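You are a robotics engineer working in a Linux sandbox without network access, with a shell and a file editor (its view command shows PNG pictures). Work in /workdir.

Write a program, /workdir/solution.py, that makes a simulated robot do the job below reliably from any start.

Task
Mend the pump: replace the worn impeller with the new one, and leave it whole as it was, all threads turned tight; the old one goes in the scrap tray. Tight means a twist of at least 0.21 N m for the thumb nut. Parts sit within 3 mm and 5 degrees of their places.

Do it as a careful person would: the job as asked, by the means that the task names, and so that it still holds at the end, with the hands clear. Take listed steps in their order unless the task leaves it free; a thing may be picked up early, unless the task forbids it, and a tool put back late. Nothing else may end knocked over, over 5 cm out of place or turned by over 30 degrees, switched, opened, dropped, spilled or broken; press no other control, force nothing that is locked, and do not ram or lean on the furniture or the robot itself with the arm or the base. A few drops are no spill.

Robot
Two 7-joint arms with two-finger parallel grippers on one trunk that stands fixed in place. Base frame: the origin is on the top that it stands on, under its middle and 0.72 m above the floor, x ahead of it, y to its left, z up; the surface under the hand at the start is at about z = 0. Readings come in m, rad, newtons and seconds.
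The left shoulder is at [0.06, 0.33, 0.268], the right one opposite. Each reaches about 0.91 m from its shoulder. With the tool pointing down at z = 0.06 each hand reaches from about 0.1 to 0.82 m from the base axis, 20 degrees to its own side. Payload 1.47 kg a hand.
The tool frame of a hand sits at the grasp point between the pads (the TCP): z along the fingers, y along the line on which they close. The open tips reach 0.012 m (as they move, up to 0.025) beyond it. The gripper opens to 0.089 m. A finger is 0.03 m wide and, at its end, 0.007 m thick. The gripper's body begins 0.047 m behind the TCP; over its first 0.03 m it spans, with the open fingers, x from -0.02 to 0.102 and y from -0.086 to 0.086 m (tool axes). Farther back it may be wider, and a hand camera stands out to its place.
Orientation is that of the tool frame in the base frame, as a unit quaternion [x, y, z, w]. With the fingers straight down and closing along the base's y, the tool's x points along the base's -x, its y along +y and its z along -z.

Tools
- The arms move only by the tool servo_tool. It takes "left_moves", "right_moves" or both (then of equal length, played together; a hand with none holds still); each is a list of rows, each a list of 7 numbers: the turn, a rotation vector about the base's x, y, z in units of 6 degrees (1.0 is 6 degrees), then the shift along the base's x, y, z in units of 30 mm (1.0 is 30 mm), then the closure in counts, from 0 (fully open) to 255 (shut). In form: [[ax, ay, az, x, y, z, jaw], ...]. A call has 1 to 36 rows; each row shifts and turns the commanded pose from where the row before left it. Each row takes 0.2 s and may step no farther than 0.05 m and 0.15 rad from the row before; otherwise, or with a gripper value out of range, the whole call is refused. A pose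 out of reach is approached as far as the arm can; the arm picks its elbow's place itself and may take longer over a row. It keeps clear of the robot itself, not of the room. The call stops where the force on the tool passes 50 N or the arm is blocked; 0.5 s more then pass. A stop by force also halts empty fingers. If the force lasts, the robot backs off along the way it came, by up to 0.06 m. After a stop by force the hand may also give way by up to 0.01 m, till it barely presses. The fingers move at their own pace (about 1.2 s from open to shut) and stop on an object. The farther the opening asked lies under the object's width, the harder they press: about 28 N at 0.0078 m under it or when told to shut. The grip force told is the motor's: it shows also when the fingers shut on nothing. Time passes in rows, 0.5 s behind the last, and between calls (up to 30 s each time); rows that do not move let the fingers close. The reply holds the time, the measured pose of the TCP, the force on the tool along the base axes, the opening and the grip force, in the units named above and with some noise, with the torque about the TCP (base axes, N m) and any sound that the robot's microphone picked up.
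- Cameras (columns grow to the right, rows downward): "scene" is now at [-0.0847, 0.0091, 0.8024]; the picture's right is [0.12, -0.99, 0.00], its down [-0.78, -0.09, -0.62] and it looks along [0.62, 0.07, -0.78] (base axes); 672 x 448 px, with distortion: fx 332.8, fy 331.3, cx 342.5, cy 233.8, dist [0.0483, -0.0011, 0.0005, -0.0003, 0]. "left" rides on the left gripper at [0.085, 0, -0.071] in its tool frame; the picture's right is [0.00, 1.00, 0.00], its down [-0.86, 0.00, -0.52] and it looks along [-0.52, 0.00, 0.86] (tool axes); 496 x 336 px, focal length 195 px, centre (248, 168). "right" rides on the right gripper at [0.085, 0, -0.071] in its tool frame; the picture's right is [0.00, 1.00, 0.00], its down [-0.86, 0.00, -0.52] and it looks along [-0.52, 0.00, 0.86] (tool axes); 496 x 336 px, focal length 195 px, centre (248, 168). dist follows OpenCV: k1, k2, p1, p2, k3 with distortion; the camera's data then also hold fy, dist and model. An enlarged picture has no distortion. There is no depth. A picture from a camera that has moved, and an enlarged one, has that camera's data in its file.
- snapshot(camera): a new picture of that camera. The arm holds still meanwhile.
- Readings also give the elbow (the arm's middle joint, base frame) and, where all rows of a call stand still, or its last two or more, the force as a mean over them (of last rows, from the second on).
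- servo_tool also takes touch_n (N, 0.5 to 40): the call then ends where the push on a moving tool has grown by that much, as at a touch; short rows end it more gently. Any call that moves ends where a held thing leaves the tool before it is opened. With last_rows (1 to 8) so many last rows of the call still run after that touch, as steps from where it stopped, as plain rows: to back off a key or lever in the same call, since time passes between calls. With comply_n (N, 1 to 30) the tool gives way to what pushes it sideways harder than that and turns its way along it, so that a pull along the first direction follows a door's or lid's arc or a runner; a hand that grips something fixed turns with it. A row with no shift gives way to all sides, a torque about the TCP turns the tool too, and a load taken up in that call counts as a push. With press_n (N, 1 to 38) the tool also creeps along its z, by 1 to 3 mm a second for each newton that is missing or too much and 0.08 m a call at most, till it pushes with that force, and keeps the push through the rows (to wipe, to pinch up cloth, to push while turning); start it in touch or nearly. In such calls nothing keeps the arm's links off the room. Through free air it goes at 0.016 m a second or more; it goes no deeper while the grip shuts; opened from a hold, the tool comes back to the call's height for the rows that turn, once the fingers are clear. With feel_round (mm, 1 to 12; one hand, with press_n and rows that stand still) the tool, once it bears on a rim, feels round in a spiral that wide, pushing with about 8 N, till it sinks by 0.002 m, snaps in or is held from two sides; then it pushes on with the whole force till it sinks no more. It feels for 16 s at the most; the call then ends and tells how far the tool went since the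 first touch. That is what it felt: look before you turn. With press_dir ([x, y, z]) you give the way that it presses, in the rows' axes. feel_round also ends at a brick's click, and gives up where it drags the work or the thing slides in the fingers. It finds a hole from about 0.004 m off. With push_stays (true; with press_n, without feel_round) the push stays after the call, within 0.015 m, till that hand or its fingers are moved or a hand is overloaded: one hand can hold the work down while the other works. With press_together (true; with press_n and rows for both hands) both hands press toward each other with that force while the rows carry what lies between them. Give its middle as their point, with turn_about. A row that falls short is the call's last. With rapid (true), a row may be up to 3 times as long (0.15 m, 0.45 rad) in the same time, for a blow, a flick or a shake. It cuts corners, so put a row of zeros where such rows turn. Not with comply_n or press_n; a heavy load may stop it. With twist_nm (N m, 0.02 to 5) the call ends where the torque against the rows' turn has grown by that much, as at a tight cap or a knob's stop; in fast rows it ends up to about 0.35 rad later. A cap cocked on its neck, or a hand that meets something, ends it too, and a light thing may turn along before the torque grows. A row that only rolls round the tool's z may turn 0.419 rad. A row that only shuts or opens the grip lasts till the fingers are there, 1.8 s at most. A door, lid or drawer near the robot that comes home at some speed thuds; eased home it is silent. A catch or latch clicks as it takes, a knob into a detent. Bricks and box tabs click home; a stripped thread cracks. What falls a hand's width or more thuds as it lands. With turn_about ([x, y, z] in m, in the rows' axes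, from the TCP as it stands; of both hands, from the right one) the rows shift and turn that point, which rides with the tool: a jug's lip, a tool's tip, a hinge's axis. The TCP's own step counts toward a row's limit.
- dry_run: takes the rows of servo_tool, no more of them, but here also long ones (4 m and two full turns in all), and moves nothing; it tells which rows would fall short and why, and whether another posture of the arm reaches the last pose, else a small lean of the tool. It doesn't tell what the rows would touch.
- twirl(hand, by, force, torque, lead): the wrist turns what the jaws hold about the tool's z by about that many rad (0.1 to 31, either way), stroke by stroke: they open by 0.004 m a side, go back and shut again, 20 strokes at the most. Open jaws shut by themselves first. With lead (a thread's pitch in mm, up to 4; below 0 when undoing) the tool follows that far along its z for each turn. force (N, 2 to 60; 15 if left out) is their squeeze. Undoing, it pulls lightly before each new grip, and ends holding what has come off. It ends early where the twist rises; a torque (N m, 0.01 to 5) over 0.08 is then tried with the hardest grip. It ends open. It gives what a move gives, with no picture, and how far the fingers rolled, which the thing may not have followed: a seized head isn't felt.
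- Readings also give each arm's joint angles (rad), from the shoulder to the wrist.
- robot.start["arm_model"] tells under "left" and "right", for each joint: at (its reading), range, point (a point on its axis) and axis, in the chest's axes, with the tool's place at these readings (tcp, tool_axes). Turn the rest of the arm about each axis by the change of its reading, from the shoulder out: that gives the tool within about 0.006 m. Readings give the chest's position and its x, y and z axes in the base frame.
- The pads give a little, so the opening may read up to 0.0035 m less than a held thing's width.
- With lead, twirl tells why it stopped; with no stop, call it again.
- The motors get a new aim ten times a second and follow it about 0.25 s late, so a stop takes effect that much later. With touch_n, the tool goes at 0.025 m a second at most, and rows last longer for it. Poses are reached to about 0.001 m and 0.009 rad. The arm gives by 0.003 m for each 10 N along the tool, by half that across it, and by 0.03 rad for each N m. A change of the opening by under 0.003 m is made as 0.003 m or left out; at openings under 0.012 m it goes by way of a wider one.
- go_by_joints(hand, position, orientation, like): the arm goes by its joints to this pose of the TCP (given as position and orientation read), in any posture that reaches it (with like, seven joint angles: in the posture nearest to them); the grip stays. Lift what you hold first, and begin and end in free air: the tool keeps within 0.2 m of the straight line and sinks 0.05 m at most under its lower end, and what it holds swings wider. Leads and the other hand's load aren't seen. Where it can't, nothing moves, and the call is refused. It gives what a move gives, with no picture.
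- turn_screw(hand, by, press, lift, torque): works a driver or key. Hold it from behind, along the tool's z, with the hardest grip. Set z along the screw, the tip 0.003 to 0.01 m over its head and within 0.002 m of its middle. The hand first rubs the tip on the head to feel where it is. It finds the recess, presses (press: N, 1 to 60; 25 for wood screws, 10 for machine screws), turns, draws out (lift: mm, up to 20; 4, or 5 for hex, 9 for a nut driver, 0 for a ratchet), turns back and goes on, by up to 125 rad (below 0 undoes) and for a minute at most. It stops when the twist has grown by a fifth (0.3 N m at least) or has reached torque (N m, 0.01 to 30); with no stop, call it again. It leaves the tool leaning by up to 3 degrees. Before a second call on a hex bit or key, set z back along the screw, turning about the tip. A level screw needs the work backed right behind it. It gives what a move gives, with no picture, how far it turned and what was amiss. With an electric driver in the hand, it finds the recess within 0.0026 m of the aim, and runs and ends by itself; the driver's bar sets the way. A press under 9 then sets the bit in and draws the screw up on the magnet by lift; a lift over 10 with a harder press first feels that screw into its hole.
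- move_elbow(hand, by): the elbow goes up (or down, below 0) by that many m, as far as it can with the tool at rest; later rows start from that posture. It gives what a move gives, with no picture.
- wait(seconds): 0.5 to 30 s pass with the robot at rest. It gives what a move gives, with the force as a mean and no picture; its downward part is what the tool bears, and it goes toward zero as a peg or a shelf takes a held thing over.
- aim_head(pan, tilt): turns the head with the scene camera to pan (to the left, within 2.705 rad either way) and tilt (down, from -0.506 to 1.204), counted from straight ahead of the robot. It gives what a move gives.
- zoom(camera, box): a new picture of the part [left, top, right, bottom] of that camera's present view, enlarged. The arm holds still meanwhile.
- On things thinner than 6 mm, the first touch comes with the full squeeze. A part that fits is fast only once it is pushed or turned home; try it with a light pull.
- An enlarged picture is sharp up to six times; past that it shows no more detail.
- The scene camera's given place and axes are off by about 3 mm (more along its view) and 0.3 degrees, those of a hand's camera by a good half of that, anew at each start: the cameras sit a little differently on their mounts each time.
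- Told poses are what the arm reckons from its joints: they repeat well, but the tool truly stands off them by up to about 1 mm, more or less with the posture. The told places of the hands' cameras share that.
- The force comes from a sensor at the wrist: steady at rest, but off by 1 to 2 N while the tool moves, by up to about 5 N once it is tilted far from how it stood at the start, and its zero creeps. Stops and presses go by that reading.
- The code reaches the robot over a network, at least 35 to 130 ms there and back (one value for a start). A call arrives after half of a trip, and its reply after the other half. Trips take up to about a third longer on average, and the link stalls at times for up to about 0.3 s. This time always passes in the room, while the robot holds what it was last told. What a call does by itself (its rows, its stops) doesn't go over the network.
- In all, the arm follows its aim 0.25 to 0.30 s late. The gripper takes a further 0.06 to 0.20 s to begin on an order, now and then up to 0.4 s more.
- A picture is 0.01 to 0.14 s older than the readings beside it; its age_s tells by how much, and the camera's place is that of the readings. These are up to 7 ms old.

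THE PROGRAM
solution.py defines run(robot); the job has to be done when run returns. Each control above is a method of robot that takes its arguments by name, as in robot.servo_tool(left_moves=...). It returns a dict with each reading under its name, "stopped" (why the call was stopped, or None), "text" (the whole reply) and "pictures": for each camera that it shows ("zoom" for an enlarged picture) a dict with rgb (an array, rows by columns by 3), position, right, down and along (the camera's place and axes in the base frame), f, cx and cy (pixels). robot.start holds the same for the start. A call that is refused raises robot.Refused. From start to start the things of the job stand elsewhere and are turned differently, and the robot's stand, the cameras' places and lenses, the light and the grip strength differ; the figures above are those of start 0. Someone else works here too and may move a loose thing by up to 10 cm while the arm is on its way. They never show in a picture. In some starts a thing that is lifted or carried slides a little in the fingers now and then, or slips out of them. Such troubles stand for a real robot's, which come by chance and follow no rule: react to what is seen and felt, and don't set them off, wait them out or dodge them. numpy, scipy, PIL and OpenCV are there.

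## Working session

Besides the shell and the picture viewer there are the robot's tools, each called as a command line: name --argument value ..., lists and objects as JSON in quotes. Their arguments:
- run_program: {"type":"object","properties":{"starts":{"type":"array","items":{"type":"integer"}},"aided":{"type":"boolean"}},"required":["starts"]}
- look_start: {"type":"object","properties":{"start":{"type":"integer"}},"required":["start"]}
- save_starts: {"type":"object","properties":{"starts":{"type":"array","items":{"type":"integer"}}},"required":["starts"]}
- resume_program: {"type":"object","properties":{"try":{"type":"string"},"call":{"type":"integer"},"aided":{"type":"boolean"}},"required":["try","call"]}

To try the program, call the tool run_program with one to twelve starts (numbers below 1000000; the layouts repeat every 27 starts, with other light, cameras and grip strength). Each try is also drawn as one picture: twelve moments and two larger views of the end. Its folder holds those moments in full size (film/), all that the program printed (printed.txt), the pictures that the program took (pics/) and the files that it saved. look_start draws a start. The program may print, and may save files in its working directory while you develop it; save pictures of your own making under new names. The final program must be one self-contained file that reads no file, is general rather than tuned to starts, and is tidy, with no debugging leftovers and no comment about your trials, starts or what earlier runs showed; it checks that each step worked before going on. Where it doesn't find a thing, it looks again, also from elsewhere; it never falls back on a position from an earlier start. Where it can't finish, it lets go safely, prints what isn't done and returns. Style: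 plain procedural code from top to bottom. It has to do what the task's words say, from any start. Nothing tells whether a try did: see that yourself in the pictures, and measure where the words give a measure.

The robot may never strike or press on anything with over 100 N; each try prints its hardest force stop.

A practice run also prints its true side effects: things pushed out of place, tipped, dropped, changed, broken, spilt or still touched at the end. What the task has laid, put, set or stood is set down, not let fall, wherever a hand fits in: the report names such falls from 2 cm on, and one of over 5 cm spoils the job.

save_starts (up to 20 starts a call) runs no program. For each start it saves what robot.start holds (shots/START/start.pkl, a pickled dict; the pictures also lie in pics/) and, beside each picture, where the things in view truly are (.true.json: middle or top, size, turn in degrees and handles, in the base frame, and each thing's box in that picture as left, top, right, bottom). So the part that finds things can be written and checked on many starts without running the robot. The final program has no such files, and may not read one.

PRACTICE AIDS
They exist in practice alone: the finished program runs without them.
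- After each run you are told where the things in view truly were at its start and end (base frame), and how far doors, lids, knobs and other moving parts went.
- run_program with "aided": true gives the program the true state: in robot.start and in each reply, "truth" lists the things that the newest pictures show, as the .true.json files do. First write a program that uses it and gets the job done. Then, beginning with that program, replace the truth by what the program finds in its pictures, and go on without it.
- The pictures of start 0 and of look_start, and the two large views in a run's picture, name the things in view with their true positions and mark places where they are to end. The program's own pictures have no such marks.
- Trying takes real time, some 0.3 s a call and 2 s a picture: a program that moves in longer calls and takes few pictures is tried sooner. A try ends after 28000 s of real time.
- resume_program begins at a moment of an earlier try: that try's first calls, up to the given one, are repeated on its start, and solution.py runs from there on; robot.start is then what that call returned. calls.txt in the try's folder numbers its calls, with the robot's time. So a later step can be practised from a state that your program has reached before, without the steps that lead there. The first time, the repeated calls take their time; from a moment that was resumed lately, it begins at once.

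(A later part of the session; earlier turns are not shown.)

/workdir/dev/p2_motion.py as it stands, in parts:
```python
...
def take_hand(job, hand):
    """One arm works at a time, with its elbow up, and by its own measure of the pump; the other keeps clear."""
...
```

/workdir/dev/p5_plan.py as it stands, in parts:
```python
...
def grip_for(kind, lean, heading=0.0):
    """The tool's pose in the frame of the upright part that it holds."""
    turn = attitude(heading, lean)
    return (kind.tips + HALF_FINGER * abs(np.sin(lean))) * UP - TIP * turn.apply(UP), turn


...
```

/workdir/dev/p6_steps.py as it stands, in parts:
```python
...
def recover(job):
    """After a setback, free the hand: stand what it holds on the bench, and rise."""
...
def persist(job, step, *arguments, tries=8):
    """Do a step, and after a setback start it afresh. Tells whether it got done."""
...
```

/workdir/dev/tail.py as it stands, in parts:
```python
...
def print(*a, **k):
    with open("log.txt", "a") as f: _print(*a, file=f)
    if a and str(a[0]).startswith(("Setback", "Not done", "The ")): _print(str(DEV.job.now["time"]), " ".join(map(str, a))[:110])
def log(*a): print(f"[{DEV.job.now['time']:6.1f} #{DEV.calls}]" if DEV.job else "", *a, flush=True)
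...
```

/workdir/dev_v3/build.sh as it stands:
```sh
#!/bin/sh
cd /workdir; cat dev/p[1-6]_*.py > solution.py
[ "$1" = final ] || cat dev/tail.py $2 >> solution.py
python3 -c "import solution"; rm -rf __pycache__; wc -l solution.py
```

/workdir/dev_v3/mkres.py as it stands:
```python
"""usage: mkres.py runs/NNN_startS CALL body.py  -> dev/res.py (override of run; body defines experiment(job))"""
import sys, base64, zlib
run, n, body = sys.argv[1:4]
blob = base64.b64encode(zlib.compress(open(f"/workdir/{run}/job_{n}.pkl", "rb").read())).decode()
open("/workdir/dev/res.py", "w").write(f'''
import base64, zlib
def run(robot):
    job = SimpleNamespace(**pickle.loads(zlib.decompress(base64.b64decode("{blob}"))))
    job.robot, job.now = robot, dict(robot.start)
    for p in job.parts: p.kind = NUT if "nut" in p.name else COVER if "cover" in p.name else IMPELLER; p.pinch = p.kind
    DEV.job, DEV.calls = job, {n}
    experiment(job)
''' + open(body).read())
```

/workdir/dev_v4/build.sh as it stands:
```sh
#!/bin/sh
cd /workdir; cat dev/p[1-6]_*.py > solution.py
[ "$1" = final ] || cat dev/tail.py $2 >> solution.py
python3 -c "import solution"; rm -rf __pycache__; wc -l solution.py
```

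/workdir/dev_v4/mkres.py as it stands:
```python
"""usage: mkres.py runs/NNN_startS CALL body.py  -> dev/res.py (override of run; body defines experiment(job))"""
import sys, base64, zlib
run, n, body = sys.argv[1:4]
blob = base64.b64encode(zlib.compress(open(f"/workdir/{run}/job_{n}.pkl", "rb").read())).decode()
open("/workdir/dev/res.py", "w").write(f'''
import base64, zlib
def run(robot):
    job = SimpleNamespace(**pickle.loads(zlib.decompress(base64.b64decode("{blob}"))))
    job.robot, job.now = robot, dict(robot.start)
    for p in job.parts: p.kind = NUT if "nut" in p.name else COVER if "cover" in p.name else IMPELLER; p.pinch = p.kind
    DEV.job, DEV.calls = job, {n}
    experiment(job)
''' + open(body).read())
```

```bash
cd /workdir; grep -v "   true " runs/038*/log.txt | cut -c1-200; cat > /tmp/b.py <<'E'
def experiment(job):
    for p in job.parts: p.grip = p.grip or grip_for(p.kind, 0.0)
    part = job.nuts[0]; job.hand = "right"; job.jaw["right"] = 255 * (1 - 0.04 / 0.089)
    part.lost, part.seated, part.at = True, False, np.array([0.375, 0.19, 0])
    recover(job)
    log("joints", job.now["right_joint angles"])
    take_hand(job, "right")
    log("joints", job.now["right_joint angles"], job.now["right_position"])
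    print("The result", persist(job, refit, part))
E
python3 dev/mkres.py runs/037_start294 911 /tmp/b.py; dev/build.sh x dev/res.py
```

```text
[ 292.1 #119] == set_aside thumb nut dry runs 1
[ 293.1 #120]    elbow right [-40.0, -311.0, 548.1] -> [-24.9, -328.9, 553.0] 1.0s None
[ 295.6 #123]   snapshot right v001
[ 297.0 #124]    elbow right [-48.9, -326.0, 545.0] -> [-22.9, -376.0, 549.9] 1.4s None
[ 305.9 #130]   lying thumb nut ['v002', 'v003'] cpu 2 ([378.0, 80.0, 33.2], 'tilt 154 share 0.34', 'err [-3.3, -1.4, 16.1] true tilt 0 yaw -97.0')
[ 311.7 #133]   lying thumb nut ['v004', 'v005'] cpu 4 ([317.0, -0.4, 14.0], 'tilt 90 share 0.73', 'err [0.6, -0.5, 0.0] true tilt 90 yaw 4.0')
Setback: neither hand can get at the thumb nut
[ 321.9 #139]   snapshot right v006
[ 330.3 #145]   lying thumb nut ['v007', 'v008'] cpu 2 ([377.8, 79.3, 33.4], 'tilt 153 share 0.33', 'err [-3.1, -0.6, 16.4] true tilt 0 yaw -97.0')
[ 336.2 #148]   lying thumb nut ['v009', 'v010'] cpu 4 ([317.0, -0.3, 13.6], 'tilt 90 share 0.72', 'err [0.5, -0.3, -0.4] true tilt 90 yaw 4.0')
Setback: neither hand can get at the thumb nut
[ 346.2 #154]   snapshot right v011
[ 354.6 #160]   lying thumb nut ['v012', 'v013'] cpu 2 ([379.7, 82.7, 21.6], 'tilt 47 share 0.25', 'err [-2.1, -3.0, 18.7] true tilt 0 yaw -97.0')
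[ 360.6 #163]   lying thumb nut ['v014', 'v015'] cpu 4 ([316.9, -0.3, 13.3], 'tilt 90 share 0.68', 'err [0.5, -0.3, -0.7] true tilt 90 yaw 4.0')
Setback: neither hand can get at the thumb nut
[ 371.0 #169]   snapshot right v016
[ 381.4 #177]   lying thumb nut ['v017', 'v018'] cpu 2 ([378.0, 79.5, 33.0], 'tilt 153 share 0.34', 'err [-2.9, -0.4, 16.0] true tilt 0 yaw -97.0')
[ 388.1 #181]   lying thumb nut ['v019', 'v020'] cpu 4 ([317.2, -0.4, 14.7], 'tilt 90 share 0.72', 'err [0.7, -0.4, 0.7] true tilt 90 yaw 4.0')
Setback: neither hand can get at the thumb nut
[ 399.5 #188]   snapshot right v021
[ 409.8 #196]   lying thumb nut ['v022', 'v023'] cpu 2 ([377.8, 79.4, 32.6], 'tilt 154 share 0.33', 'err [-3.3, -0.3, 15.5] true tilt 0 yaw -97.0')
[ 416.7 #200]   lying thumb nut ['v024', 'v025'] cpu 4 ([316.9, -0.4, 13.8], 'tilt 90 share 0.74', 'err [0.5, -0.4, -0.3] true tilt 90 yaw 4.0')
Setback: neither hand can get at the thumb nut
[ 427.7 #207]   snapshot right v026
[ 437.9 #215]   lying thumb nut ['v027', 'v028'] cpu 2 ([382.9, 75.4, 20.4], 'tilt 29 share 0.15', 'err [-5.9, -2.3, 19.3] true tilt 0 yaw -97.0')
[ 440.8 #216]    elbow right [125.8, -352.9, 558.0] -> [105.1, -347.0, 562.0] 2.9s None
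[ 444.8 #219]   lying thumb nut ['v029', 'v030'] cpu 4 ([317.2, -0.2, 14.4], 'tilt 90 share 0.74', 'err [0.8, -0.2, 0.4] true tilt 90 yaw 4.0')
Setback: neither hand can get at the thumb nut
[ 456.2 #226]   snapshot right v031
[ 457.5 #227]    elbow right [95.0, -378.1, 560.0] -> [71.1, -354.1, 564.2] 1.3s None
[ 466.8 #234]   lying thumb nut ['v032', 'v033'] cpu 2 ([382.3, 75.4, 19.4], 'tilt 30 share 0.12', 'err [-6.6, -2.4, 18.3] true tilt 0 yaw -97.0')
[ 473.6 #238]   lying thumb nut ['v034', 'v035'] cpu 4 ([317.1, -0.5, 14.0], 'tilt 90 share 0.73', 'err [0.6, -0.5, -0.0] true tilt 90 yaw 4.0')
Setback: neither hand can get at the thumb nut
[ 484.8 #245]   snapshot right v036
[ 495.1 #253]   lying thumb nut ['v037', 'v038'] cpu 2 ([378.1, 79.5, 33.3], 'tilt 159 share 0.32', 'err [-3.6, -0.4, 15.9] true tilt 0 yaw -97.0')
[ 501.7 #257]   lying thumb nut ['v039', 'v040'] cpu 4 ([316.9, -0.2, 14.5], 'tilt 90 share 0.78', 'err [0.5, -0.2, 0.5] true tilt 90 yaw 4.0')
Setback: neither hand can get at the thumb nut
The result False
1787 solution.py
```

resume_program --try "037_start294" --call 953 --aided true

```text
start 294: the program ran to its end; ended at 2429 s after 198 calls; force stops 0; side effects: tp worn was dropped, not set down; picture: runs/039_start294/film.png
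truly, at the start (base frame, m): new impeller middle [0.262, 0.404, 0.02], turned -11.0 degrees; pump cover middle [0.24, 0.255, 0.09], turned -135.0 degrees; thumb nut middle [0.288, 0.303, 0.089], turned -135.0 degrees; thumb nut middle [0.192, 0.206, 0.089], turned -135.0 degrees; worn impeller middle [0.24, 0.255, 0.072], turned -135.0 degrees; scrap top [0.481, 0.325, 0.004], turned -135.0 degrees; leaflet middle [0.505, 0.085, 0.133], turned -135.0 degrees; scrap tray middle [0.481, 0.325, 0.018], turned -135.0 degrees
truly, at the end (base frame, m): new impeller middle [0.241, 0.255, 0.072], turned 90.0 degrees; pump cover middle [0.241, 0.255, 0.09], turned -135.0 degrees; thumb nut middle [0.289, 0.303, 0.089], turned 115.0 degrees; thumb nut middle [0.325, 0.111, 0.009], turned -84.0 degrees; worn impeller middle [0.486, 0.326, 0.024], turned 180.0 degrees; scrap top [0.483, 0.326, 0.004], turned -135.0 degrees; scrap tray middle [0.483, 0.326, 0.018], turned -135.0 degrees; leaflet middle [0.525, 0.069, 0.133], turned -133.0 degrees
2429.0 The result True
```

```bash
cd /workdir; grep -v "   true " runs/039*/log.txt | cut -c1-200
```

```text
[2028.2 #914] joints [2.307, 0.836, -1.216, 2.091, 2.875, 0.236, -2.016]
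[2029.4 #915]    elbow right [-57.8, -127.1, 450.9] -> [-32.9, -135.1, 471.9] 1.2s None
      dry: : row 2 (row 2: joint 5, 6 at its end (1 is at the shoulder); short by 0.049 m and 0.175 rad; another posture 
      dry: : row 2 (row 2: joint 5, 6 at its end (1 is at the shoulder); short by 0.028 m and 0.087 rad; another posture 
      dry: : row 2 (row 2: joint 5, 6 at its end (1 is at the shoulder); short by 0.04 m and 0.122 rad; another posture o
      dry: : row 3 (row 3: joint 5, 6 at its end (1 is at the shoulder); short by 0.048 m and 0.14 rad; another posture o
      dry: : row 2 (row 2: the arm is stretched; short by 0.117 m and 0.436 rad; no clear posture reaches the last pose f
      dry: : row 2 (row 2: joint 5, 6 at its end (1 is at the shoulder); short by 0.043 m and 0.122 rad; another posture 
[2052.0 #929] joints [1.311, -0.026, -0.272, 1.457, -0.005, 1.709, 0.0] [0.2911, 0.0562, 0.4393]
[2052.0 #929] == refit thumb nut dry runs 8
[2057.0 #932]   snapshot right v001
[2066.0 #938]   lying thumb nut ['v002', 'v003'] cpu 5 ([375.5, 190.9, 18.0], 'tilt 180 share 1.00', 'err [0.6, 0.9, 0.0] true tilt 180 yaw 111.0')
[2066.0 #939]   choose_righting ('right', 'heading 1.31 leans 0.00 0.00 end 3.14')
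[2074.7 #941]   look thumb nut v004 at [375.5, 191.0, 18.0] moved [-0.0, 0.2] share 0.97 err [0.5, 1.0, 0.0] true tilt 180 yaw 111.0
[2104.6 #956]    stop {'touch_n': 4}  [220.1, 66.2, 27.3] [1.2, 1.1, 0.3] -0.05 0.0276 
[2108.1 #958]   let_go ('thumb nut', [220.0, 66.2, 0.3])
[2115.5 #961]   snapshot right v005
[2124.4 #967]   lying thumb nut ['v006', 'v007'] cpu 6 ([222.9, 65.2, 18.3], 'tilt 180 share 1.00', 'err [1.0, 0.2, 0.3] true tilt 180 yaw 179.0')
[2124.4 #968]   choose_righting ('right', 'heading 5.76 leans 1.07 -0.50 end 1.57')
[2138.8 #970]   look thumb nut v008 at [221.6, 65.2, 18.0] moved [-1.4, -0.0] share 0.94 err [-0.4, 0.2, 0.0] true tilt 180 yaw 179.0
[2173.0 #984]    stop {'touch_n': 4}  [203.7, 77.2, 29.3] [0.9, 0.5, 0.5] -0.15 0.0279 
[2176.5 #986]   let_go ('thumb nut', [220.2, 64.7, 0.2])
[2183.9 #989]   snapshot right v009
[2194.7 #997]   lying thumb nut ['v010', 'v011'] cpu 5 ([210.4, 70.9, 14.5], 'tilt 90 share 0.69', 'err [0.6, 0.5, 0.5] true tilt 90 yaw 53.0')
[2201.0 #999]   choose_righting ('right', 'heading -0.65 leans -0.50 1.07 end 0.00')
[2209.3 #1002]   look thumb nut v012 at [209.7, 69.8, 14.0] moved [-0.7, -1.2] share 0.94 err [0.1, -0.4, 0.0] true tilt 90 yaw 53.0
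[2240.1 #1017]    stop {'touch_n': 4}  [219.6, 73.6, 25.5] [0.8, 0.8, 0.0] -0.23 0.0276 
[2243.6 #1019]   let_go ('thumb nut', [234.4, 65.1, 0.3])
[2247.8 #1022]   snapshot right v013
[2258.6 #1030]   lying thumb nut ['v014', 'v015'] cpu 6 ([235.2, 66.1, 0.1], 'tilt 2 share 0.93', 'err [0.5, 0.1, 0.1] true tilt 0 yaw 132.0')
[2265.7 #1033]   choose_grasp ('thumb nut', ('right', [2.09, -0.0]))
[2270.0 #1036]   look thumb nut v016 at [235.1, 66.0, -0.0] moved [-0.5, -0.1] share 1.00 err [0.1, -0.0, -0.0] true tilt 0 yaw 132.0
[2294.8 #1050]    elbow right [92.9, -73.1, 415.0] -> [131.0, -90.0, 428.8] 1.3s None
[2294.8 #1051]   held thumb nut v017 slid [0.0, -1.4, 0.0] [0. 0.] share 0.99 err [1.0, 0.7, -0.2] true tilt 1 yaw 132.0
[2300.0 #1055]    stop {'touch_n': 4}  [288.4, 302.5, 113.6] [0.8, 0.7, 0.4] -0.07 0.0273 
[2300.0 #1055]   push_on ('thumb nut', 'off seat', [-0.4, -0.8, 6.0], [0.8, 0.7, 0.4])
[2373.2 #1094]    stop {'twist_nm': 0.15}  [289.3, 303.0, 109.9] [4.7, 4.3, -0.5] -0.08 0.0273 
[2393.0 #1099] twirl 0.32 fingers rolled: 0.646 | strokes: 2 | stopped: the twist at the wrist rose to the torque asked for
[2424.7 #1105] twirl 0.32 fingers rolled: 3.002 | strokes: 4 | stopped: the twist at the wrist rose to the torque asked for
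[2429.0 #1109]   seated? v018 [289.3, 303.1, 80.2] share 1.00
The result True
```

```bash
cd /workdir; ls; ls dev; cat dev/build.sh; wc -l dev/p*.py; ls runs | tail -20
```

```text
dev
dev_v1
dev_v2
dev_v3
dev_v4
pics
runs
shots
solution.py
start0
build.sh
e1.py
e2.py
e3.py
e4.py
e5.py
e5run.py
e6.py
e7.py
ed.py
elb.py
geo.py
lib0.py
list.py
m0.png
m1.png
m2.png
mkres.py
mock.py
mont.py
mount0.pkl
p1_head.py
p2_motion.py
p3_vision.py
p4_find.py
p4b.txt
p5_plan.py
p6_steps.py
rel.py
res.py
t1.py
t10.py
t11.py
t2.py
t3.py
t4.py
t5.py
t6.py
t7.py
t8.py
t9.py
tail.py
v.png
vis.py
#!/bin/sh
cd /workdir; cat dev/p[1-6]_*.py > solution.py
[ "$1" = final ] || cat dev/tail.py $2 >> solution.py
python3 -c "import solution"; rm -rf __pycache__; wc -l solution.py
  136 dev/p1_head.py
  273 dev/p2_motion.py
  251 dev/p3_vision.py
  321 dev/p4_find.py
  234 dev/p5_plan.py
  451 dev/p6_steps.py
 1666 total
036_start221
036_start223
036_start229
036_start230
036_start231
036_start236
036_start240
036_start267
037_start270
037_start272
037_start274
037_start277
037_start281
037_start283
037_start284
037_start290
037_start294
037_start296
038_start272
039_start294
```

```bash
cd /workdir/dev; cat p1_head.py p2_motion.py
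```

```text
"""Mend the pump: swap the worn impeller for the new one and close the pump again.

The two thumb nuts and the cover are taken off and stood on the bench, the worn
impeller is laid in the scrap tray, the new one is set on the shaft, and cover
and nuts go back to where they were measured before they came off.

Lengths are in m, angles in rad. A part's place is the middle of its foot.
"""
import re
from contextlib import suppress
from itertools import chain, combinations, islice, product
from types import SimpleNamespace

import cv2
import numpy as np
from scipy import ndimage
from scipy.optimize import least_squares
from scipy.spatial.transform import Rotation as Rot

UP = np.array([0.0, 0.0, 1.0])

# The robot.
SHOULDER = {"left": np.array([0.06, 0.33, 0.268]), "right": np.array([0.06, -0.33, 0.268])}
POLE = np.array([-0.01, 0.0, 0.0])      # the foot of the head's mast
SIDE = {"left": 1.0, "right": -1.0}
FULL_OPENING = 0.089
TIP = 0.025                  # fingertips beyond the TCP at a narrow opening
HALF_FINGER = 0.015          # half of a finger's width
SPIN_LIMIT = 2.85            # the last joint is kept within this
SPIN_MIDDLE = -0.3           # the left camera's turn from outward in the middle of that range
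PARK_AZIMUTH = 2.0           # an idle arm points this far to its own side
TUCK_AZIMUTH = 2.4           # or this far, if the pump is close to its shoulder
UPRIGHT_REACH = 0.45         # with the hand this far from the shoulder, the upper arm can stand upright
CRUISE = 0.44                # TCP height for swinging an arm in or out
LOOKOUT = 0.35               # TCP height for searching the bench
HOVER = 0.07                 # how far over its grasp a hand looks at a part
HEADINGS = np.arange(24) * np.pi / 12
HAND_CAMERA = SimpleNamespace(at=np.array([0.085, 0.0, -0.071]), f=194.6, size=(496, 336),
                              axes=np.array([[0, 1, 0], [-0.8545, 0, -0.5195], [-0.5195, 0, 0.8545]]))
# Balls (x, y, z, radius in the tool frame) for fingers, their way in, knuckles, camera, palm and wrist.
HAND_SHAPE = np.array([[0, 0.027, 0.011, 0.014], [0, -0.027, 0.011, 0.014], [0, 0.015, 0.011, 0.008],
                       [0, -0.015, 0.011, 0.008], [0, 0.05, -0.035, 0.025], [0, -0.05, -0.035, 0.025],
                       [0.08, 0.025, -0.075, 0.028], [0.08, -0.025, -0.075, 0.028],
                       [0, 0, -0.09, 0.043], [0, 0, -0.17, 0.05], [0, 0, -0.247, 0.055]])

# The pump.
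STUD_OFFSET = 0.068          # from the shaft to each stud
STUD_TOP = 0.095
SPOUT_TOP = 0.108
OUTLET = np.array([[0.029, 0.056, 0.0], [0.029, 0.076, 0.0]])    # points under the outlet pipe, in the pump's frame
COLLAR = 0.005               # the height of the collar under a nut's knurl
PITCH = 0.001
TIGHT_TWISTS = (0.32, 0.32, 0.3, 0.28, 0.26, 0.25)    # N m asked for in turn; 0.21 is the least that will do
PROBES = np.array([(0, 0), (-2, 0), (2, 0), (1, 1.8), (-1, -1.8), (-1, 1.8), (1, -1.8), (-4, 0), (4, 0)]) / 1000
TRAY_WIDTH, TRAY_RIM, TRAY_FLOOR = 0.15, 0.035, 0.004

# The loose parts. width: between the pads; tips, waist: height over the foot of the fingertips
# and of the point that they pinch; leans: tool leans to take the part with;
# mouth, rest, seat: height of the foot as it meets its pin, when pushed on, and when home;
# tint: weights of L, a and b in finding edges;
# rings: its circular edges as (x of the middle, z, radius, what of it shows);
# edge: the pinch for turning it over, with its point and its distance from the far edge (arm).
NUT = SimpleNamespace(
    radius=0.014, height=0.018, width=0.028, arm=0.0, tips=0.002, waist=0.0115, leans=(0.0, 0.26, 0.52),
    mouth=STUD_TOP, rest=0.086, seat=0.080, tint=(0.25, 1.0, 0.3),
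    rings=[(0, COLLAR, 0.0137, "near"), (0, 0.018, 0.0137, "far"), (0, 0.018, 0.0036, "all"),
           (0, 0.0, 0.009, "collar"), (0, 0.0, 0.0036, "all")])
IMPELLER = SimpleNamespace(
    radius=0.036, height=0.040, width=0.022, arm=0.0, tips=0.0235, waist=0.035, leans=(0.0, 0.26, 0.52, 0.75, -0.3),
    mouth=0.080, rest=0.052, seat=0.052, tint=(1.0, 1.0, 1.0),
    rings=[(0, 0.0015, 0.036, "near"), (0, 0.0025, 0.036, "far"), (0, 0.04, 0.0093, "all"), (0, 0, 0.0045, "all")],
    edge=SimpleNamespace(point=np.array([0, 0, 0.002]), width=0.072, arm=0.036, least_lean=-0.6))
# The cover: without its ears, whole, and with the nuts on it.
PLATE = SimpleNamespace(
    tint=(1.0, 0.5, 0.5), rings=[(0, 0.008, 0.053, "flanks"), (0, 0.036, 0.019, "all"), (0, 0.036, 0.0141, "all"),
                                 (0, 0.0, 0.053, "flanks"), (0, 0.0, 0.0141, "all")])
COVER = SimpleNamespace(
    radius=0.081, height=0.036, width=0.038, arm=0.0, tips=0.014, waist=0.028, leans=(0.0, 0.26, 0.52),
    mouth=STUD_TOP, rest=0.072, seat=0.072, tint=PLATE.tint,
    rings=PLATE.rings + [(x, z, radius, shows) for x in (STUD_OFFSET, -STUD_OFFSET) for z in (0.0, 0.008)
                         for radius, shows in ((0.0034, "all"), (0.013, "outer"))],
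    edge=SimpleNamespace(point=np.array([0.070, 0, 0.004]), width=0.026, arm=0.151, least_lean=-1.3))
PUMP = SimpleNamespace(
    tint=PLATE.tint,
    rings=PLATE.rings + [(x, 0.026, radius, shows) for x in (STUD_OFFSET, -STUD_OFFSET)
                         for radius, shows in ((0.0137, "far"), (0.0036, "all"))])
LEANS = (-0.5, -0.26, 0.0, 0.26, 0.52, 0.75, 1.07)    # tool leans for taking a part that has fallen
ON_EDGE = 1.22               # the tilt at which an overturned part is set on its edge
EDGE_DEPTH = 0.008           # how far the fingertips reach past the point of an edge pinch

# The map of the bench.
CELL = 0.005
GRID = np.stack(np.meshgrid(np.arange(-0.2, 1.05, CELL), np.arange(-0.85, 0.85, CELL), [0.0],
                            indexing="ij"), -1)[:, :, 0]


class Setback(Exception):
    """A step did not work out and can be tried again."""


def wrap(angle):
    return (angle + np.pi) % (2 * np.pi) - np.pi


def level(angle):
    """The horizontal unit vector at this azimuth."""
    return np.array([np.cos(angle), np.sin(angle), 0.0])


def bearing(vector):
    return np.arctan2(vector[1], vector[0])


def apart(a, b=(0.0, 0.0)):
    """Horizontal distance."""
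    return np.linalg.norm(np.asarray(a)[..., :2] - np.asarray(b)[..., :2], axis=-1)


def off_line(points, a, b):
    """Horizontal distance from the stretch between a and b."""
    share = ((points - a) * (b - a))[..., :2].sum(-1) / (apart(a, b) ** 2 + 1e-9)
    return apart(points, a + share.clip(0, 1)[..., None] * (b - a))


def upright(yaw):
    return Rot.from_euler("z", yaw)


def yaw_of(turn):
    return bearing(turn.apply([1, 0, 0]))


def tilt_of(turn):
    return np.arccos(np.clip(turn.apply(UP)[2], -1, 1))


# ---------------------------------------------------------------- moving the arms

def call(job, control, **arguments):
    """Use a control of the robot and keep its readings."""
    try:
        reply = getattr(job.robot, control)(**arguments)
    except job.robot.Refused as refusal:
        raise Setback(f"{control} was refused: {refusal}")
    job.now.update(reply)
    return reply


def tool_pose(job, hand):
    return np.array(job.now[hand + "_position"]), Rot.from_quat(job.now[hand + "_orientation"])


def attitude(heading, lean=0.0):
    """Fingers down, the camera on the side `heading`, the fingers leaning toward that side."""
    return Rot.from_euler("ZYX", [heading, -lean, np.pi])


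def heading_and_lean(turn):
    across, along = turn.apply([[0, 1, 0], [0, 0, 1]])
    heading = bearing(across) + np.pi / 2
    return heading, np.arctan2(along @ level(heading), -along[2])


def tip_reach(opening):
    """How far the fingertips reach beyond the TCP."""
    return TIP - 0.013 * max((opening - 0.03) / (FULL_OPENING - 0.03), 0.0) ** 2


def raised(pose, by):
    return pose[0] + by * UP, pose[1]


def spin_joint(job, hand):
    """The last joint's angle, counted anticlockwise as seen from above."""
    return SIDE[hand] * job.now[hand + "_joint angles"][6]


def stance_of(hand, pose, spin_near=0.0):
    """A pose about the shoulder: azimuth, radius, height, the camera's spin from outward, lean."""
    offset = pose[0] - SHOULDER[hand]
    heading, lean = heading_and_lean(pose[1])
    spin = spin_near + wrap(heading - bearing(offset) - spin_near)
    return np.array([bearing(offset), np.hypot(*offset[:2]), pose[0][2], spin, lean])


def present_stance(job, hand):
    return stance_of(hand, tool_pose(job, hand), spin_joint(job, hand))


def pose_of(hand, stance):
    azimuth, radius, height, spin, lean = stance
    position = SHOULDER[hand] + radius * level(azimuth)
    position[2] = height
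    return position, attitude(azimuth + spin, lean)


def sweep(hand, stances):
    """Poses that lead through these stances on arcs about the shoulder."""
    poses = []
    for a, b in zip(stances, stances[1:]):
        change = b - a
        count = int(np.ceil(max(abs(change[0]) / 0.4, abs(change[0] + change[3]) / 0.8, 1e-6)))
        poses += [pose_of(hand, a + change * k / count) for k in range(1, count + 1)]
    return poses


def route(hand, start, goal, height):
    """Up, across at `height` or more, and down to the pose `goal`."""
    end = stance_of(hand, goal, SIDE[hand] * SPIN_MIDDLE)
    over_start, over_end = start.copy(), end.copy()
    over_start[2], over_end[2] = max(start[2], height), max(end[2], height)
    stances = [start, over_start, over_end, end]
    if start[2] > CRUISE - 0.03:
        stances.insert(2, np.array([end[0], min(max(end[1], 0.3), 0.42), CRUISE - 0.04, end[3], end[4]]))
    return sweep(hand, stances)


def rows_through(job, hand, poses, step=np.inf, turn_step=np.inf):
    rows, (position, turn) = [], tool_pose(job, hand)
    for next_position, next_turn in poses:
        shift, twist = next_position - position, (next_turn * turn.inv()).as_rotvec()
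        count = int(np.ceil(max(np.linalg.norm(shift) / step, np.linalg.norm(twist) / turn_step, 1e-6)))
        rows += [[*(twist / count / np.radians(6)), *(shift / count / 0.03), job.jaw[hand]]] * count
        position, turn = next_position, next_turn
    return rows


def roll_rows(job, hand, angle):
    """Rows that turn the upright tool on the spot, anticlockwise as seen from above."""
    count = int(np.ceil(abs(angle) / 0.41 + 1e-6))
    axis = -tool_pose(job, hand)[1].apply(UP)
    return [[*(axis * angle / count / np.radians(6)), 0, 0, 0, job.jaw[hand]]] * count


def jaw_rows(job, hand, opening):
    job.jaw[hand] = 255 * min(max(1 - opening / FULL_OPENING, 0.0), 1.0)
    return [[0, 0, 0, 0, 0, 0, job.jaw[hand]]]


def first_short_row(job, hand, rows):
    """The index of the first row that the arm could not follow, or None."""
    reply = call(job, "dry_run", **{hand + "_moves": np.array(rows, float).tolist()})
    short = re.search(r"would fall short: rows? (\d+)", reply["text"])
    return int(short.group(1)) - 1 if short else None


def can_follow(job, hand, poses):
    rows = rows_through(job, hand, poses)
    return len(rows) <= 36 and first_short_row(job, hand, rows) is None


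def holds(job, hand, part):
    width = job.now[hand + "_gripper_width"]
    return -0.004 < width - part.pinch.width < 0.0015 and job.now[hand + "_grip_force"] > 5


def snagged(job, hand, trouble):
    """The setback for a hand that met trouble; its pose is noted, so that the next try goes another way."""
    position, turn = tool_pose(job, hand)
    job.snags.append((position, heading_and_lean(turn)[0]))
    return Setback(trouble)


def play(job, hand, rows, **guards):
    """Run rows. Tells whether a guard ended them; any other stop is a setback."""
    for first in range(0, len(rows), 36):
        batch = np.array(rows[first:first + 36], float).tolist()
        reply = call(job, "servo_tool", **{hand + "_moves": batch}, **guards)
        if job.held and not holds(job, hand, job.held):
            part, job.held = job.held, None
            part.at, part.lost, part.seated = tool_pose(job, hand)[0] * [1, 1, 0], True, False
            raise Setback(f"the {part.name} slipped out of the fingers")
        if guards and "asked" in (reply["stopped"] or ""):
            return True
        if reply["stopped"] or "out of reach" in reply["text"]:
            raise snagged(job, hand, reply["stopped"] or f"the {hand} hand fell short")
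    return False


def follow(job, hand, poses, step=0.04):
    """Move through free air and make sure that the hand arrives."""
    play(job, hand, rows_through(job, hand, poses, step, 0.14))
    position, turn = tool_pose(job, hand)
    if np.linalg.norm(position - poses[-1][0]) > 0.006 or (turn * poses[-1][1].inv()).magnitude() > 0.06:
        raise snagged(job, hand, f"the {hand} hand fell short")


def settle(job, hand, pose):
    """Come to a pose nearby as closely as the arm can."""
    for _ in range(3):
        follow(job, hand, [pose], 0.015)
        if apart(tool_pose(job, hand)[0], pose[0]) < 0.0005:
            break


def feel(job, hand, pose, force, step=0.004):
    """Move slowly toward a pose. Tells whether a push of `force` N came first."""
    return play(job, hand, rows_through(job, hand, [pose], step, 0.05), touch_n=force)


def climb(job, hand, height):
    """Go up to this height, out from under a shoulder if need be. Tells whether the way was free."""
    position, turn = tool_pose(job, hand)
    away = level(bearing(position - min(SHOULDER.values(), key=lambda shoulder: apart(shoulder, position))))
    for angle, aside in product((0.0, 0.8, -0.8, 1.6, -1.6), (0.0, 0.03, 0.06)):
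        turned = upright(angle) * turn
        poses = [(position, turned), (position + aside * away + max(height - position[2], 0.002) * UP, turned)]
        if can_follow(job, hand, poses):
            return not play(job, hand, rows_through(job, hand, poses, 0.004, 0.05), touch_n=15)
    return False


def rise(job, hand, height):
    """Go up to this height; a hand that is caught under something draws back first. Tells whether it got there."""
    if climb(job, hand, height):
        return True
    position, turn = tool_pose(job, hand)
    outward = level(bearing(position - job.pump.at)) if job.pump else np.zeros(3)
    feel(job, hand, (position + 0.05 * level(bearing(0.3 * outward - turn.apply(UP))) - 0.003 * UP, turn), 15)
    return climb(job, hand, height)


def arm_twist(job, hand):
    """How far the upper arm is turned about its length; at 0 the whole arm lies in one upright plane."""
    return abs(job.now[hand + "_joint angles"][2])


def is_wound(job, hand):
    """Whether the upper arm or the forearm has wound half way round."""
    return max(arm_twist(job, hand), abs(job.now[hand + "_joint angles"][4])) > np.pi / 2


def raise_elbow(job, hand):
    """The elbow lags behind in a sweep; left alone, it would drift down and out toward the furniture."""
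    if arm_twist(job, hand) > 0.3:
        call(job, "move_elbow", hand=hand, by=0.2)


def go_untwisted(job, hand, stance):
    """Go by the joints to this stance, with the whole arm as nearly in one upright plane as it will go."""
    position, turn = pose_of(hand, stance)
    call(job, "go_by_joints", hand=hand, position=position.tolist(), orientation=turn.as_quat().tolist(),
         like=[-SIDE[hand] * stance[0], -0.2, 0.0, 1.5, 0.0, 1.8, SIDE[hand] * stance[3]])


def align(job, hand):
    """Take the twist out of the arm, if it finds a way; the hand stays where it is."""
    stance = present_stance(job, hand)
    with suppress(Setback):
        for _ in range(4):
            if is_wound(job, hand) or arm_twist(job, hand) > 0.15:
                go_untwisted(job, hand, stance)


def go_high(job, hand, radius):
    """Raise the empty hand to the cruising height, about this far from its shoulder."""
    start = present_stance(job, hand)
    lifted = np.maximum(start, [-np.inf, 0, travel_height(job), -np.inf, -np.inf])
    for swing, reach in ((0.0, radius), (0.0, 0.38), (0.3, 0.42), (0.6, 0.42), (0.0, 0.6), (-0.3, 0.42)):
        poses = sweep(hand, [start, lifted, np.array([start[0] + SIDE[hand] * swing, reach, CRUISE, start[3], 0.0])])
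        if can_follow(job, hand, poses):
            return follow(job, hand, poses, 0.048)
    climb(job, hand, LOOKOUT)
    go_untwisted(job, hand, [start[0], radius, CRUISE, 0.0, 0.0])


def unwind(job, hand):
    """Raise the elbow. An arm that has wound half way round is stood upright and turned back."""
    raise_elbow(job, hand)
    if is_wound(job, hand):
        go_high(job, hand, UPRIGHT_REACH)
        raise_elbow(job, hand)
        align(job, hand)


def park(job, hand):
    """Raise an arm and swing it out to its own side; next to the pump, its shoulder is turned out of the way too."""
    go_high(job, hand, np.clip(present_stance(job, hand)[1], 0.3, 0.5))
    unwind(job, hand)
    crowding = job.pump is not None and apart(job.pump.at, SHOULDER[hand]) < 0.3
    home = np.array([SIDE[hand] * (TUCK_AZIMUTH if crowding else PARK_AZIMUTH), 0.35, CRUISE + 0.02, 0.0, 0.0])
    follow(job, hand, sweep(hand, [present_stance(job, hand), home]), 0.048)
    if crowding:
        align(job, hand)
    job.hand = None


def take_hand(job, hand):
    """One arm works at a time, with its elbow up, and by its own measure of the pump; the other keeps clear."""
    if job.hand not in (None, hand):
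        park(job, job.hand)
    job.hand = hand
    unwind(job, hand)
    if hand in job.pump_seen:
        place_pump(job, job.pump_seen[hand])


def travel_height(job, part=None):
    """TCP height at which the fingers, and a part in them, pass over the pump."""
    top = SPOUT_TOP if job.cover.seated else STUD_TOP + 0.004
    return top + 0.015 + TIP + (max(part.kind.tips, part.pinch.arm) + 0.004 if part else 0.0)


def travel(job, hand, goal):
    poses = route(hand, present_stance(job, hand), goal, travel_height(job, job.held))
    follow(job, hand, poses, 0.02 if job.held else 0.045)
    raise_elbow(job, hand)
```

```bash
cd /workdir/dev; cat p3_vision.py
```

```text
# ---------------------------------------------------------------- pictures

def view_of(picture):
    """A picture in Lab colours, with its camera."""
    rgb = np.asarray(picture["rgb"])
    return SimpleNamespace(
        at=np.array(picture["position"], float),
        axes=np.array([picture["right"], picture["down"], picture["along"]], float),
        size=rgb.shape[1::-1], f=np.array([picture["f"], picture.get("fy", picture["f"])]),
        centre=np.array([picture["cx"], picture["cy"]]), dist=np.array(picture.get("dist", np.zeros(5)), float),
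        lab=cv2.cvtColor(rgb.astype(np.float32) / 255, cv2.COLOR_RGB2Lab), hidden=lambda points: points[:, 2] > 9)


def remounted(view, mount):
    """The view with its camera shifted along and turned about its own axes."""
    corrected = {"at": view.at + mount[:3] @ view.axes, "axes": Rot.from_rotvec(mount[3:]).as_matrix().T @ view.axes}
    return SimpleNamespace(**{**vars(view), **corrected})


def project(view, points):
    local = (points - view.at) @ view.axes.T
    flat = local[..., :2] / np.maximum(local[..., 2:], 1e-3)
    square = np.minimum((flat ** 2).sum(-1, keepdims=True), 4.0)
    return view.centre + view.f * flat * (1 + view.dist[0] * square + view.dist[1] * square ** 2)


def back_project(view, pixel, height):
    """Where the ray through a pixel meets the level plane at `height`."""
    bent = flat = (np.asarray(pixel) - view.centre) / view.f
    for _ in range(5):
        flat = bent / (1 + view.dist[0] * (flat @ flat) + view.dist[1] * (flat @ flat) ** 2)
    ray = np.append(flat, 1.0) @ view.axes
    return view.at + ray * (height - view.at[2]) / min(ray[2], -1e-3)


def pixel_size(view, point):
    return max((point - view.at) @ view.axes[2], 0.02) / view.f[0]


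def in_frame(view, pixels):
    return ((pixels >= 0) & (pixels <= np.array(view.size) - 1)).all(-1)


def sample(image, pixels):
    """Interpolated values of an image at a two-dimensional array of pixels."""
    pixels = np.clip(pixels, -1e4, 1e4).astype(np.float32)
    return cv2.remap(image, pixels[..., 0], pixels[..., 1], cv2.INTER_LINEAR, borderMode=cv2.BORDER_REPLICATE)


def behind_fingers(job, hand, eye):
    """A test for points that the hand hides from its own camera."""
    position, turn = tool_pose(job, hand)
    gap = job.now[hand + "_gripper_width"] / 2

    def hidden(points):
        rays = points[:, None] + np.linspace(0.01, 0.8, 40)[:, None] * (eye - points)[:, None]
        x, y, z = np.moveaxis((rays - position) @ turn.as_matrix(), -1, 0)
        finger = (abs(x) < 0.017) & (z < TIP + 0.002) & (abs(y) > gap - 0.0015) \
            & (abs(y) < gap + 0.012 + 0.7 * (TIP - z))
        return (finger | ((z < -0.045) & (x < 0.04))).any(1)

    return hidden


def hand_view(job, hand, picture):
    view = remounted(view_of(picture), job.mount.get(hand, np.zeros(6)))
    view.hidden = behind_fingers(job, hand, view.at)
    return view


def snapshot(job, camera):
    picture = call(job, "snapshot", camera=camera)["pictures"][camera]
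    return view_of(picture) if camera == "scene" else hand_view(job, camera, picture)


def close_up(job, hand, point, radius):
    """An enlarged view of what lies within `radius` of a point."""
    position, turn = tool_pose(job, hand)
    local = HAND_CAMERA.axes @ (turn.inv().apply(point - position) - HAND_CAMERA.at)
    size = np.array(HAND_CAMERA.size)
    middle = size / 2 + HAND_CAMERA.f * local[:2] / local[2]
    half = np.minimum(size / size[1] * max(HAND_CAMERA.f * radius / local[2], 30), size / 2)
    middle = np.clip(middle, half, size - half)
    box = np.round(np.concatenate([middle - half, middle + half])).astype(int).tolist()
    return hand_view(job, hand, call(job, "zoom", camera=hand, box=box)["pictures"]["zoom"])


def is_red(lab):
    return (lab[..., 1] > 22) & (lab[..., 1] > 0.9 * lab[..., 2])


def is_yellow(lab):
    return (lab[..., 2] > 35) & (lab[..., 2] > 1.8 * lab[..., 1]) & (lab[..., 0] > 35)


def is_brown(lab):
    return (lab[..., 2] > 8) & (lab[..., 1] > 3) & (lab[..., 2] > 1.1 * lab[..., 1]) & (lab[..., 0] < 50) \
        & ~is_yellow(lab)


# ---------------------------------------------------------------- fitting a part's outline

def outline(kind, eye, count=48):
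    """Points and tangents of the edges that show from `eye`, all in the part's own frame."""
    points, tangents, from_top = [], [], eye[2] > 0
    for x, z, radius, shows in kind.rings:
        angles = np.linspace(0, 2 * np.pi, count if radius > 0.005 else count // 2, endpoint=False)
        outward = np.stack([np.cos(angles), np.sin(angles), 0 * angles], 1)
        ring = [x, 0, z] + radius * outward
        facing = np.full(len(ring), from_top == (z > 0))
        near = (((eye - ring) * outward).sum(1) > 0) == from_top
        past_knurl = apart(ring + (eye - ring) * COLLAR / (eye[2] + 1e-9)) > NUT.radius + 0.0007
        shown = {"all": facing, "near": near, "far": ~near, "collar": near & past_knurl,
                 "flanks": facing & (abs(outward[:, 1]) > 0.3),
                 "outer": facing & (outward[:, 0] * np.sign(x) > -0.4)}[shows]
        points.append(ring[shown])
        tangents.append(np.cross(UP, outward[shown]))
    return np.concatenate(points), np.concatenate(tangents)


def normals(view, points, tangents):
    """Pixels of edge points, and unit vectors across the edge there."""
    pixels = project(view, points)
    along = project(view, points + 1e-4 * tangents) - pixels
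    along /= np.maximum(np.linalg.norm(along, axis=-1, keepdims=True), 1e-9)
    return pixels, along[..., ::-1] * [1, -1]


def edge_field(view, kind, blur):
    """Per pixel, the doubled angle of the colour gradient; its length is 1 on a clear edge."""
    image = cv2.GaussianBlur(view.lab * np.float32(kind.tint), (0, 0), blur)
    down, right = np.gradient(image, axis=(0, 1))
    xx, yy, xy = (right * right).sum(-1), (down * down).sum(-1), (right * down).sum(-1)
    faint = 4 * np.median(xx + yy) + ((3.0 if kind is NUT else 0.5) / blur) ** 2
    return np.stack([xx - yy, 2 * xy], -1) / (xx + yy + faint)[..., None]


def outline_scores(view, field, kind, places, turn):
    """How well the picture's edges agree with the part at each of these places, up to 1."""
    points, tangents = outline(kind, turn.inv().apply(view.at - places.mean(0)), 32)
    points, tangents = turn.apply(points), turn.apply(tangents)
    if np.ptp(places, axis=0).max() < 0.04:
        shown = ~view.hidden(points + places.mean(0))
        points, tangents = (points[shown], tangents[shown]) if shown.sum() > 10 else (points, tangents)
    scores = []
    for first in range(0, len(places), 10000):
        pixels, across = normals(view, places[first:first + 10000, None] + points, tangents)
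        doubled = np.stack([across[..., 0] ** 2 - across[..., 1] ** 2, 2 * across[..., 0] * across[..., 1]], -1)
        scores.append(((sample(field, pixels) * doubled).sum(-1) * in_frame(view, pixels)).mean(1))
    return np.concatenate(scores)


def best_match(view, kind, places, turns, step):
    """The score, place and turn of the best of these guesses, which lie `step` apart."""
    field = edge_field(view, kind, max(1.0, 0.55 * step / pixel_size(view, places.mean(0))))
    scores = np.array([outline_scores(view, field, kind, places, turn) for turn in turns])
    k, i = np.unravel_index(scores.argmax(), scores.shape)
    return scores[k, i], places[i], turns[k]


def lattice(middle, span, step, axes=((1, 0, 0), (0, 1, 0))):
    offsets = np.arange(-span, span + step / 2, step)
    return middle + np.stack(np.meshgrid(offsets, offsets), -1).reshape(-1, 2) @ np.array(axes, float)


def find_edges(view, kind, at, turn, reach):
    """For each point of the outline, the edge that the picture has within `reach` of it."""
    metres = pixel_size(view, at)
    image = cv2.GaussianBlur(view.lab * np.float32(kind.tint), (0, 0), max(1.0, 0.00015 / metres))
    points, tangents = outline(kind, turn.inv().apply(view.at - at), 96)
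    pixels, across = normals(view, at + turn.apply(points), turn.apply(tangents))
    shown = in_frame(view, pixels) & ~view.hidden(at + turn.apply(points))
    offsets = np.linspace(-1, 1, 41) * max(reach / metres, 2.0)
    probes = pixels[:, None] + offsets[:, None] * across[:, None]
    slope = np.linalg.norm(sample(image, probes + across[:, None]) - sample(image, probes - across[:, None]), axis=-1)
    peak = (slope * np.exp(-0.5 * (offsets / offsets[-1]) ** 2)).argmax(1)
    strength = slope[np.arange(len(peak)), peak]
    crest = np.maximum(slope - 0.7 * strength[:, None], 0) * (abs(offsets - offsets[peak, None]) < 3.0) + 1e-9
    return SimpleNamespace(
        points=points, across=across, metres=metres, reach=reach, shown=shown,
        found=pixels + across * ((crest * offsets).sum(1) / crest.sum(1))[:, None],
        weight=strength ** 2 / (strength ** 2 + 1.5 ** 2) * (abs(peak - 20) < 20) * shown)


def misses(view, edges, at, turn):
    return ((project(view, at + turn.apply(edges.points)) - edges.found) * edges.across).sum(1) * edges.metres


def tempered(view, edges, at, turn):
    """The misses as residuals in which stray edges count for little."""
    scale = edges.reach / 3
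    return edges.weight * np.arctan(misses(view, edges, at, turn) / scale) * scale / 0.001


def share_on_edges(view, edges, at, turn):
    hits = (abs(misses(view, edges, at, turn)) < max(0.0006, edges.metres)) & (edges.weight > 0.35)
    return hits.sum() / max(edges.shown.sum(), 30)


def fit_outline(views, kind, at, turn, freedom, mount_freedom=np.zeros(6)):
    """Draw the outline onto the edges in these views.

    `freedom` tells how far the part may shift along and turn about the base's axes,
    `mount_freedom` the same for the camera and its own axes. The result has the part's place
    and turn, the camera's correction, and the share of the outline that lies on edges.
    """
    scale = np.concatenate([freedom, mount_freedom])
    free = np.flatnonzero(scale)

    def state(values):
        change = np.zeros(12)
        change[free] = values * scale[free]
        return at + change[:3], Rot.from_rotvec(change[3:6]) * turn, change[6:]

    def residuals(values):
        place, pose, mount = state(values)
        return np.concatenate([tempered(remounted(view, mount), found, place, pose)
                               for view, found in zip(views, edges)] + [values])

    values = np.zeros(len(free))
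    for reach in (0.005, 0.004, 0.003) * mount_freedom.any().item() + (0.0022, 0.0015, 0.001, 0.0007):
        place, pose, mount = state(values)
        edges = [find_edges(remounted(view, mount), kind, place, pose, reach) for view in views]
        values = least_squares(residuals, values, max_nfev=12).x
    place, pose, mount = state(values)
    share = min(share_on_edges(remounted(view, mount), found, place, pose) for view, found in zip(views, edges))
    return SimpleNamespace(at=place, turn=pose, mount=mount, share=share)


def fit_resting(view, kind, at, turn, span):
    """Find a part within `span` of `at`, at that height and turned about as given."""
    turnable = kind in (COVER, PUMP) or np.sin(tilt_of(turn)) > 0.5
    turns = [upright(yaw) * turn for yaw in np.radians(np.arange(-8, 9, 2) if turnable else np.zeros(1))]
    _, at, turn = best_match(view, kind, lattice(at, span, 0.0015), turns, 0.0015)
    return fit_outline([view], kind, at, turn, np.array([0.005, 0.005, 0, 0, 0, 0.05 * turnable]))


def fit_held(view, part, at, turn):
    """Find a part between the fingers, where it may have slid or turned; `turn` has its y across them."""
    eared = part.kind is COVER
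    turns = [turn * upright(yaw) for yaw in np.radians(np.arange(-12, 13, 2) if eared else np.zeros(1))]
    forward, downward = turn.apply([[1, 0, 0], [0, 0, -1]])
    _, place, pose = best_match(view, part.kind, at + np.outer(np.arange(-10, 11) / 1000, forward), turns, 0.0015)
    fit = fit_outline([view], part.kind, place, pose, np.array([0.003, 0.003, 0, 0, 0, 0.05 * eared]))
    if abs((fit.at - at) @ forward) < 0.0012 and fit.share > 0.6:
        return fit
    slides = lattice(at + 0.004 * downward, 0.008, 0.001, [forward, downward])
    _, place, pose = best_match(view, part.kind, slides, turns, 0.001)
    return fit_outline([view], part.kind, place, pose, np.array([0.003, 0.003, 0.003, 0, 0, 0.05 * eared]))
```

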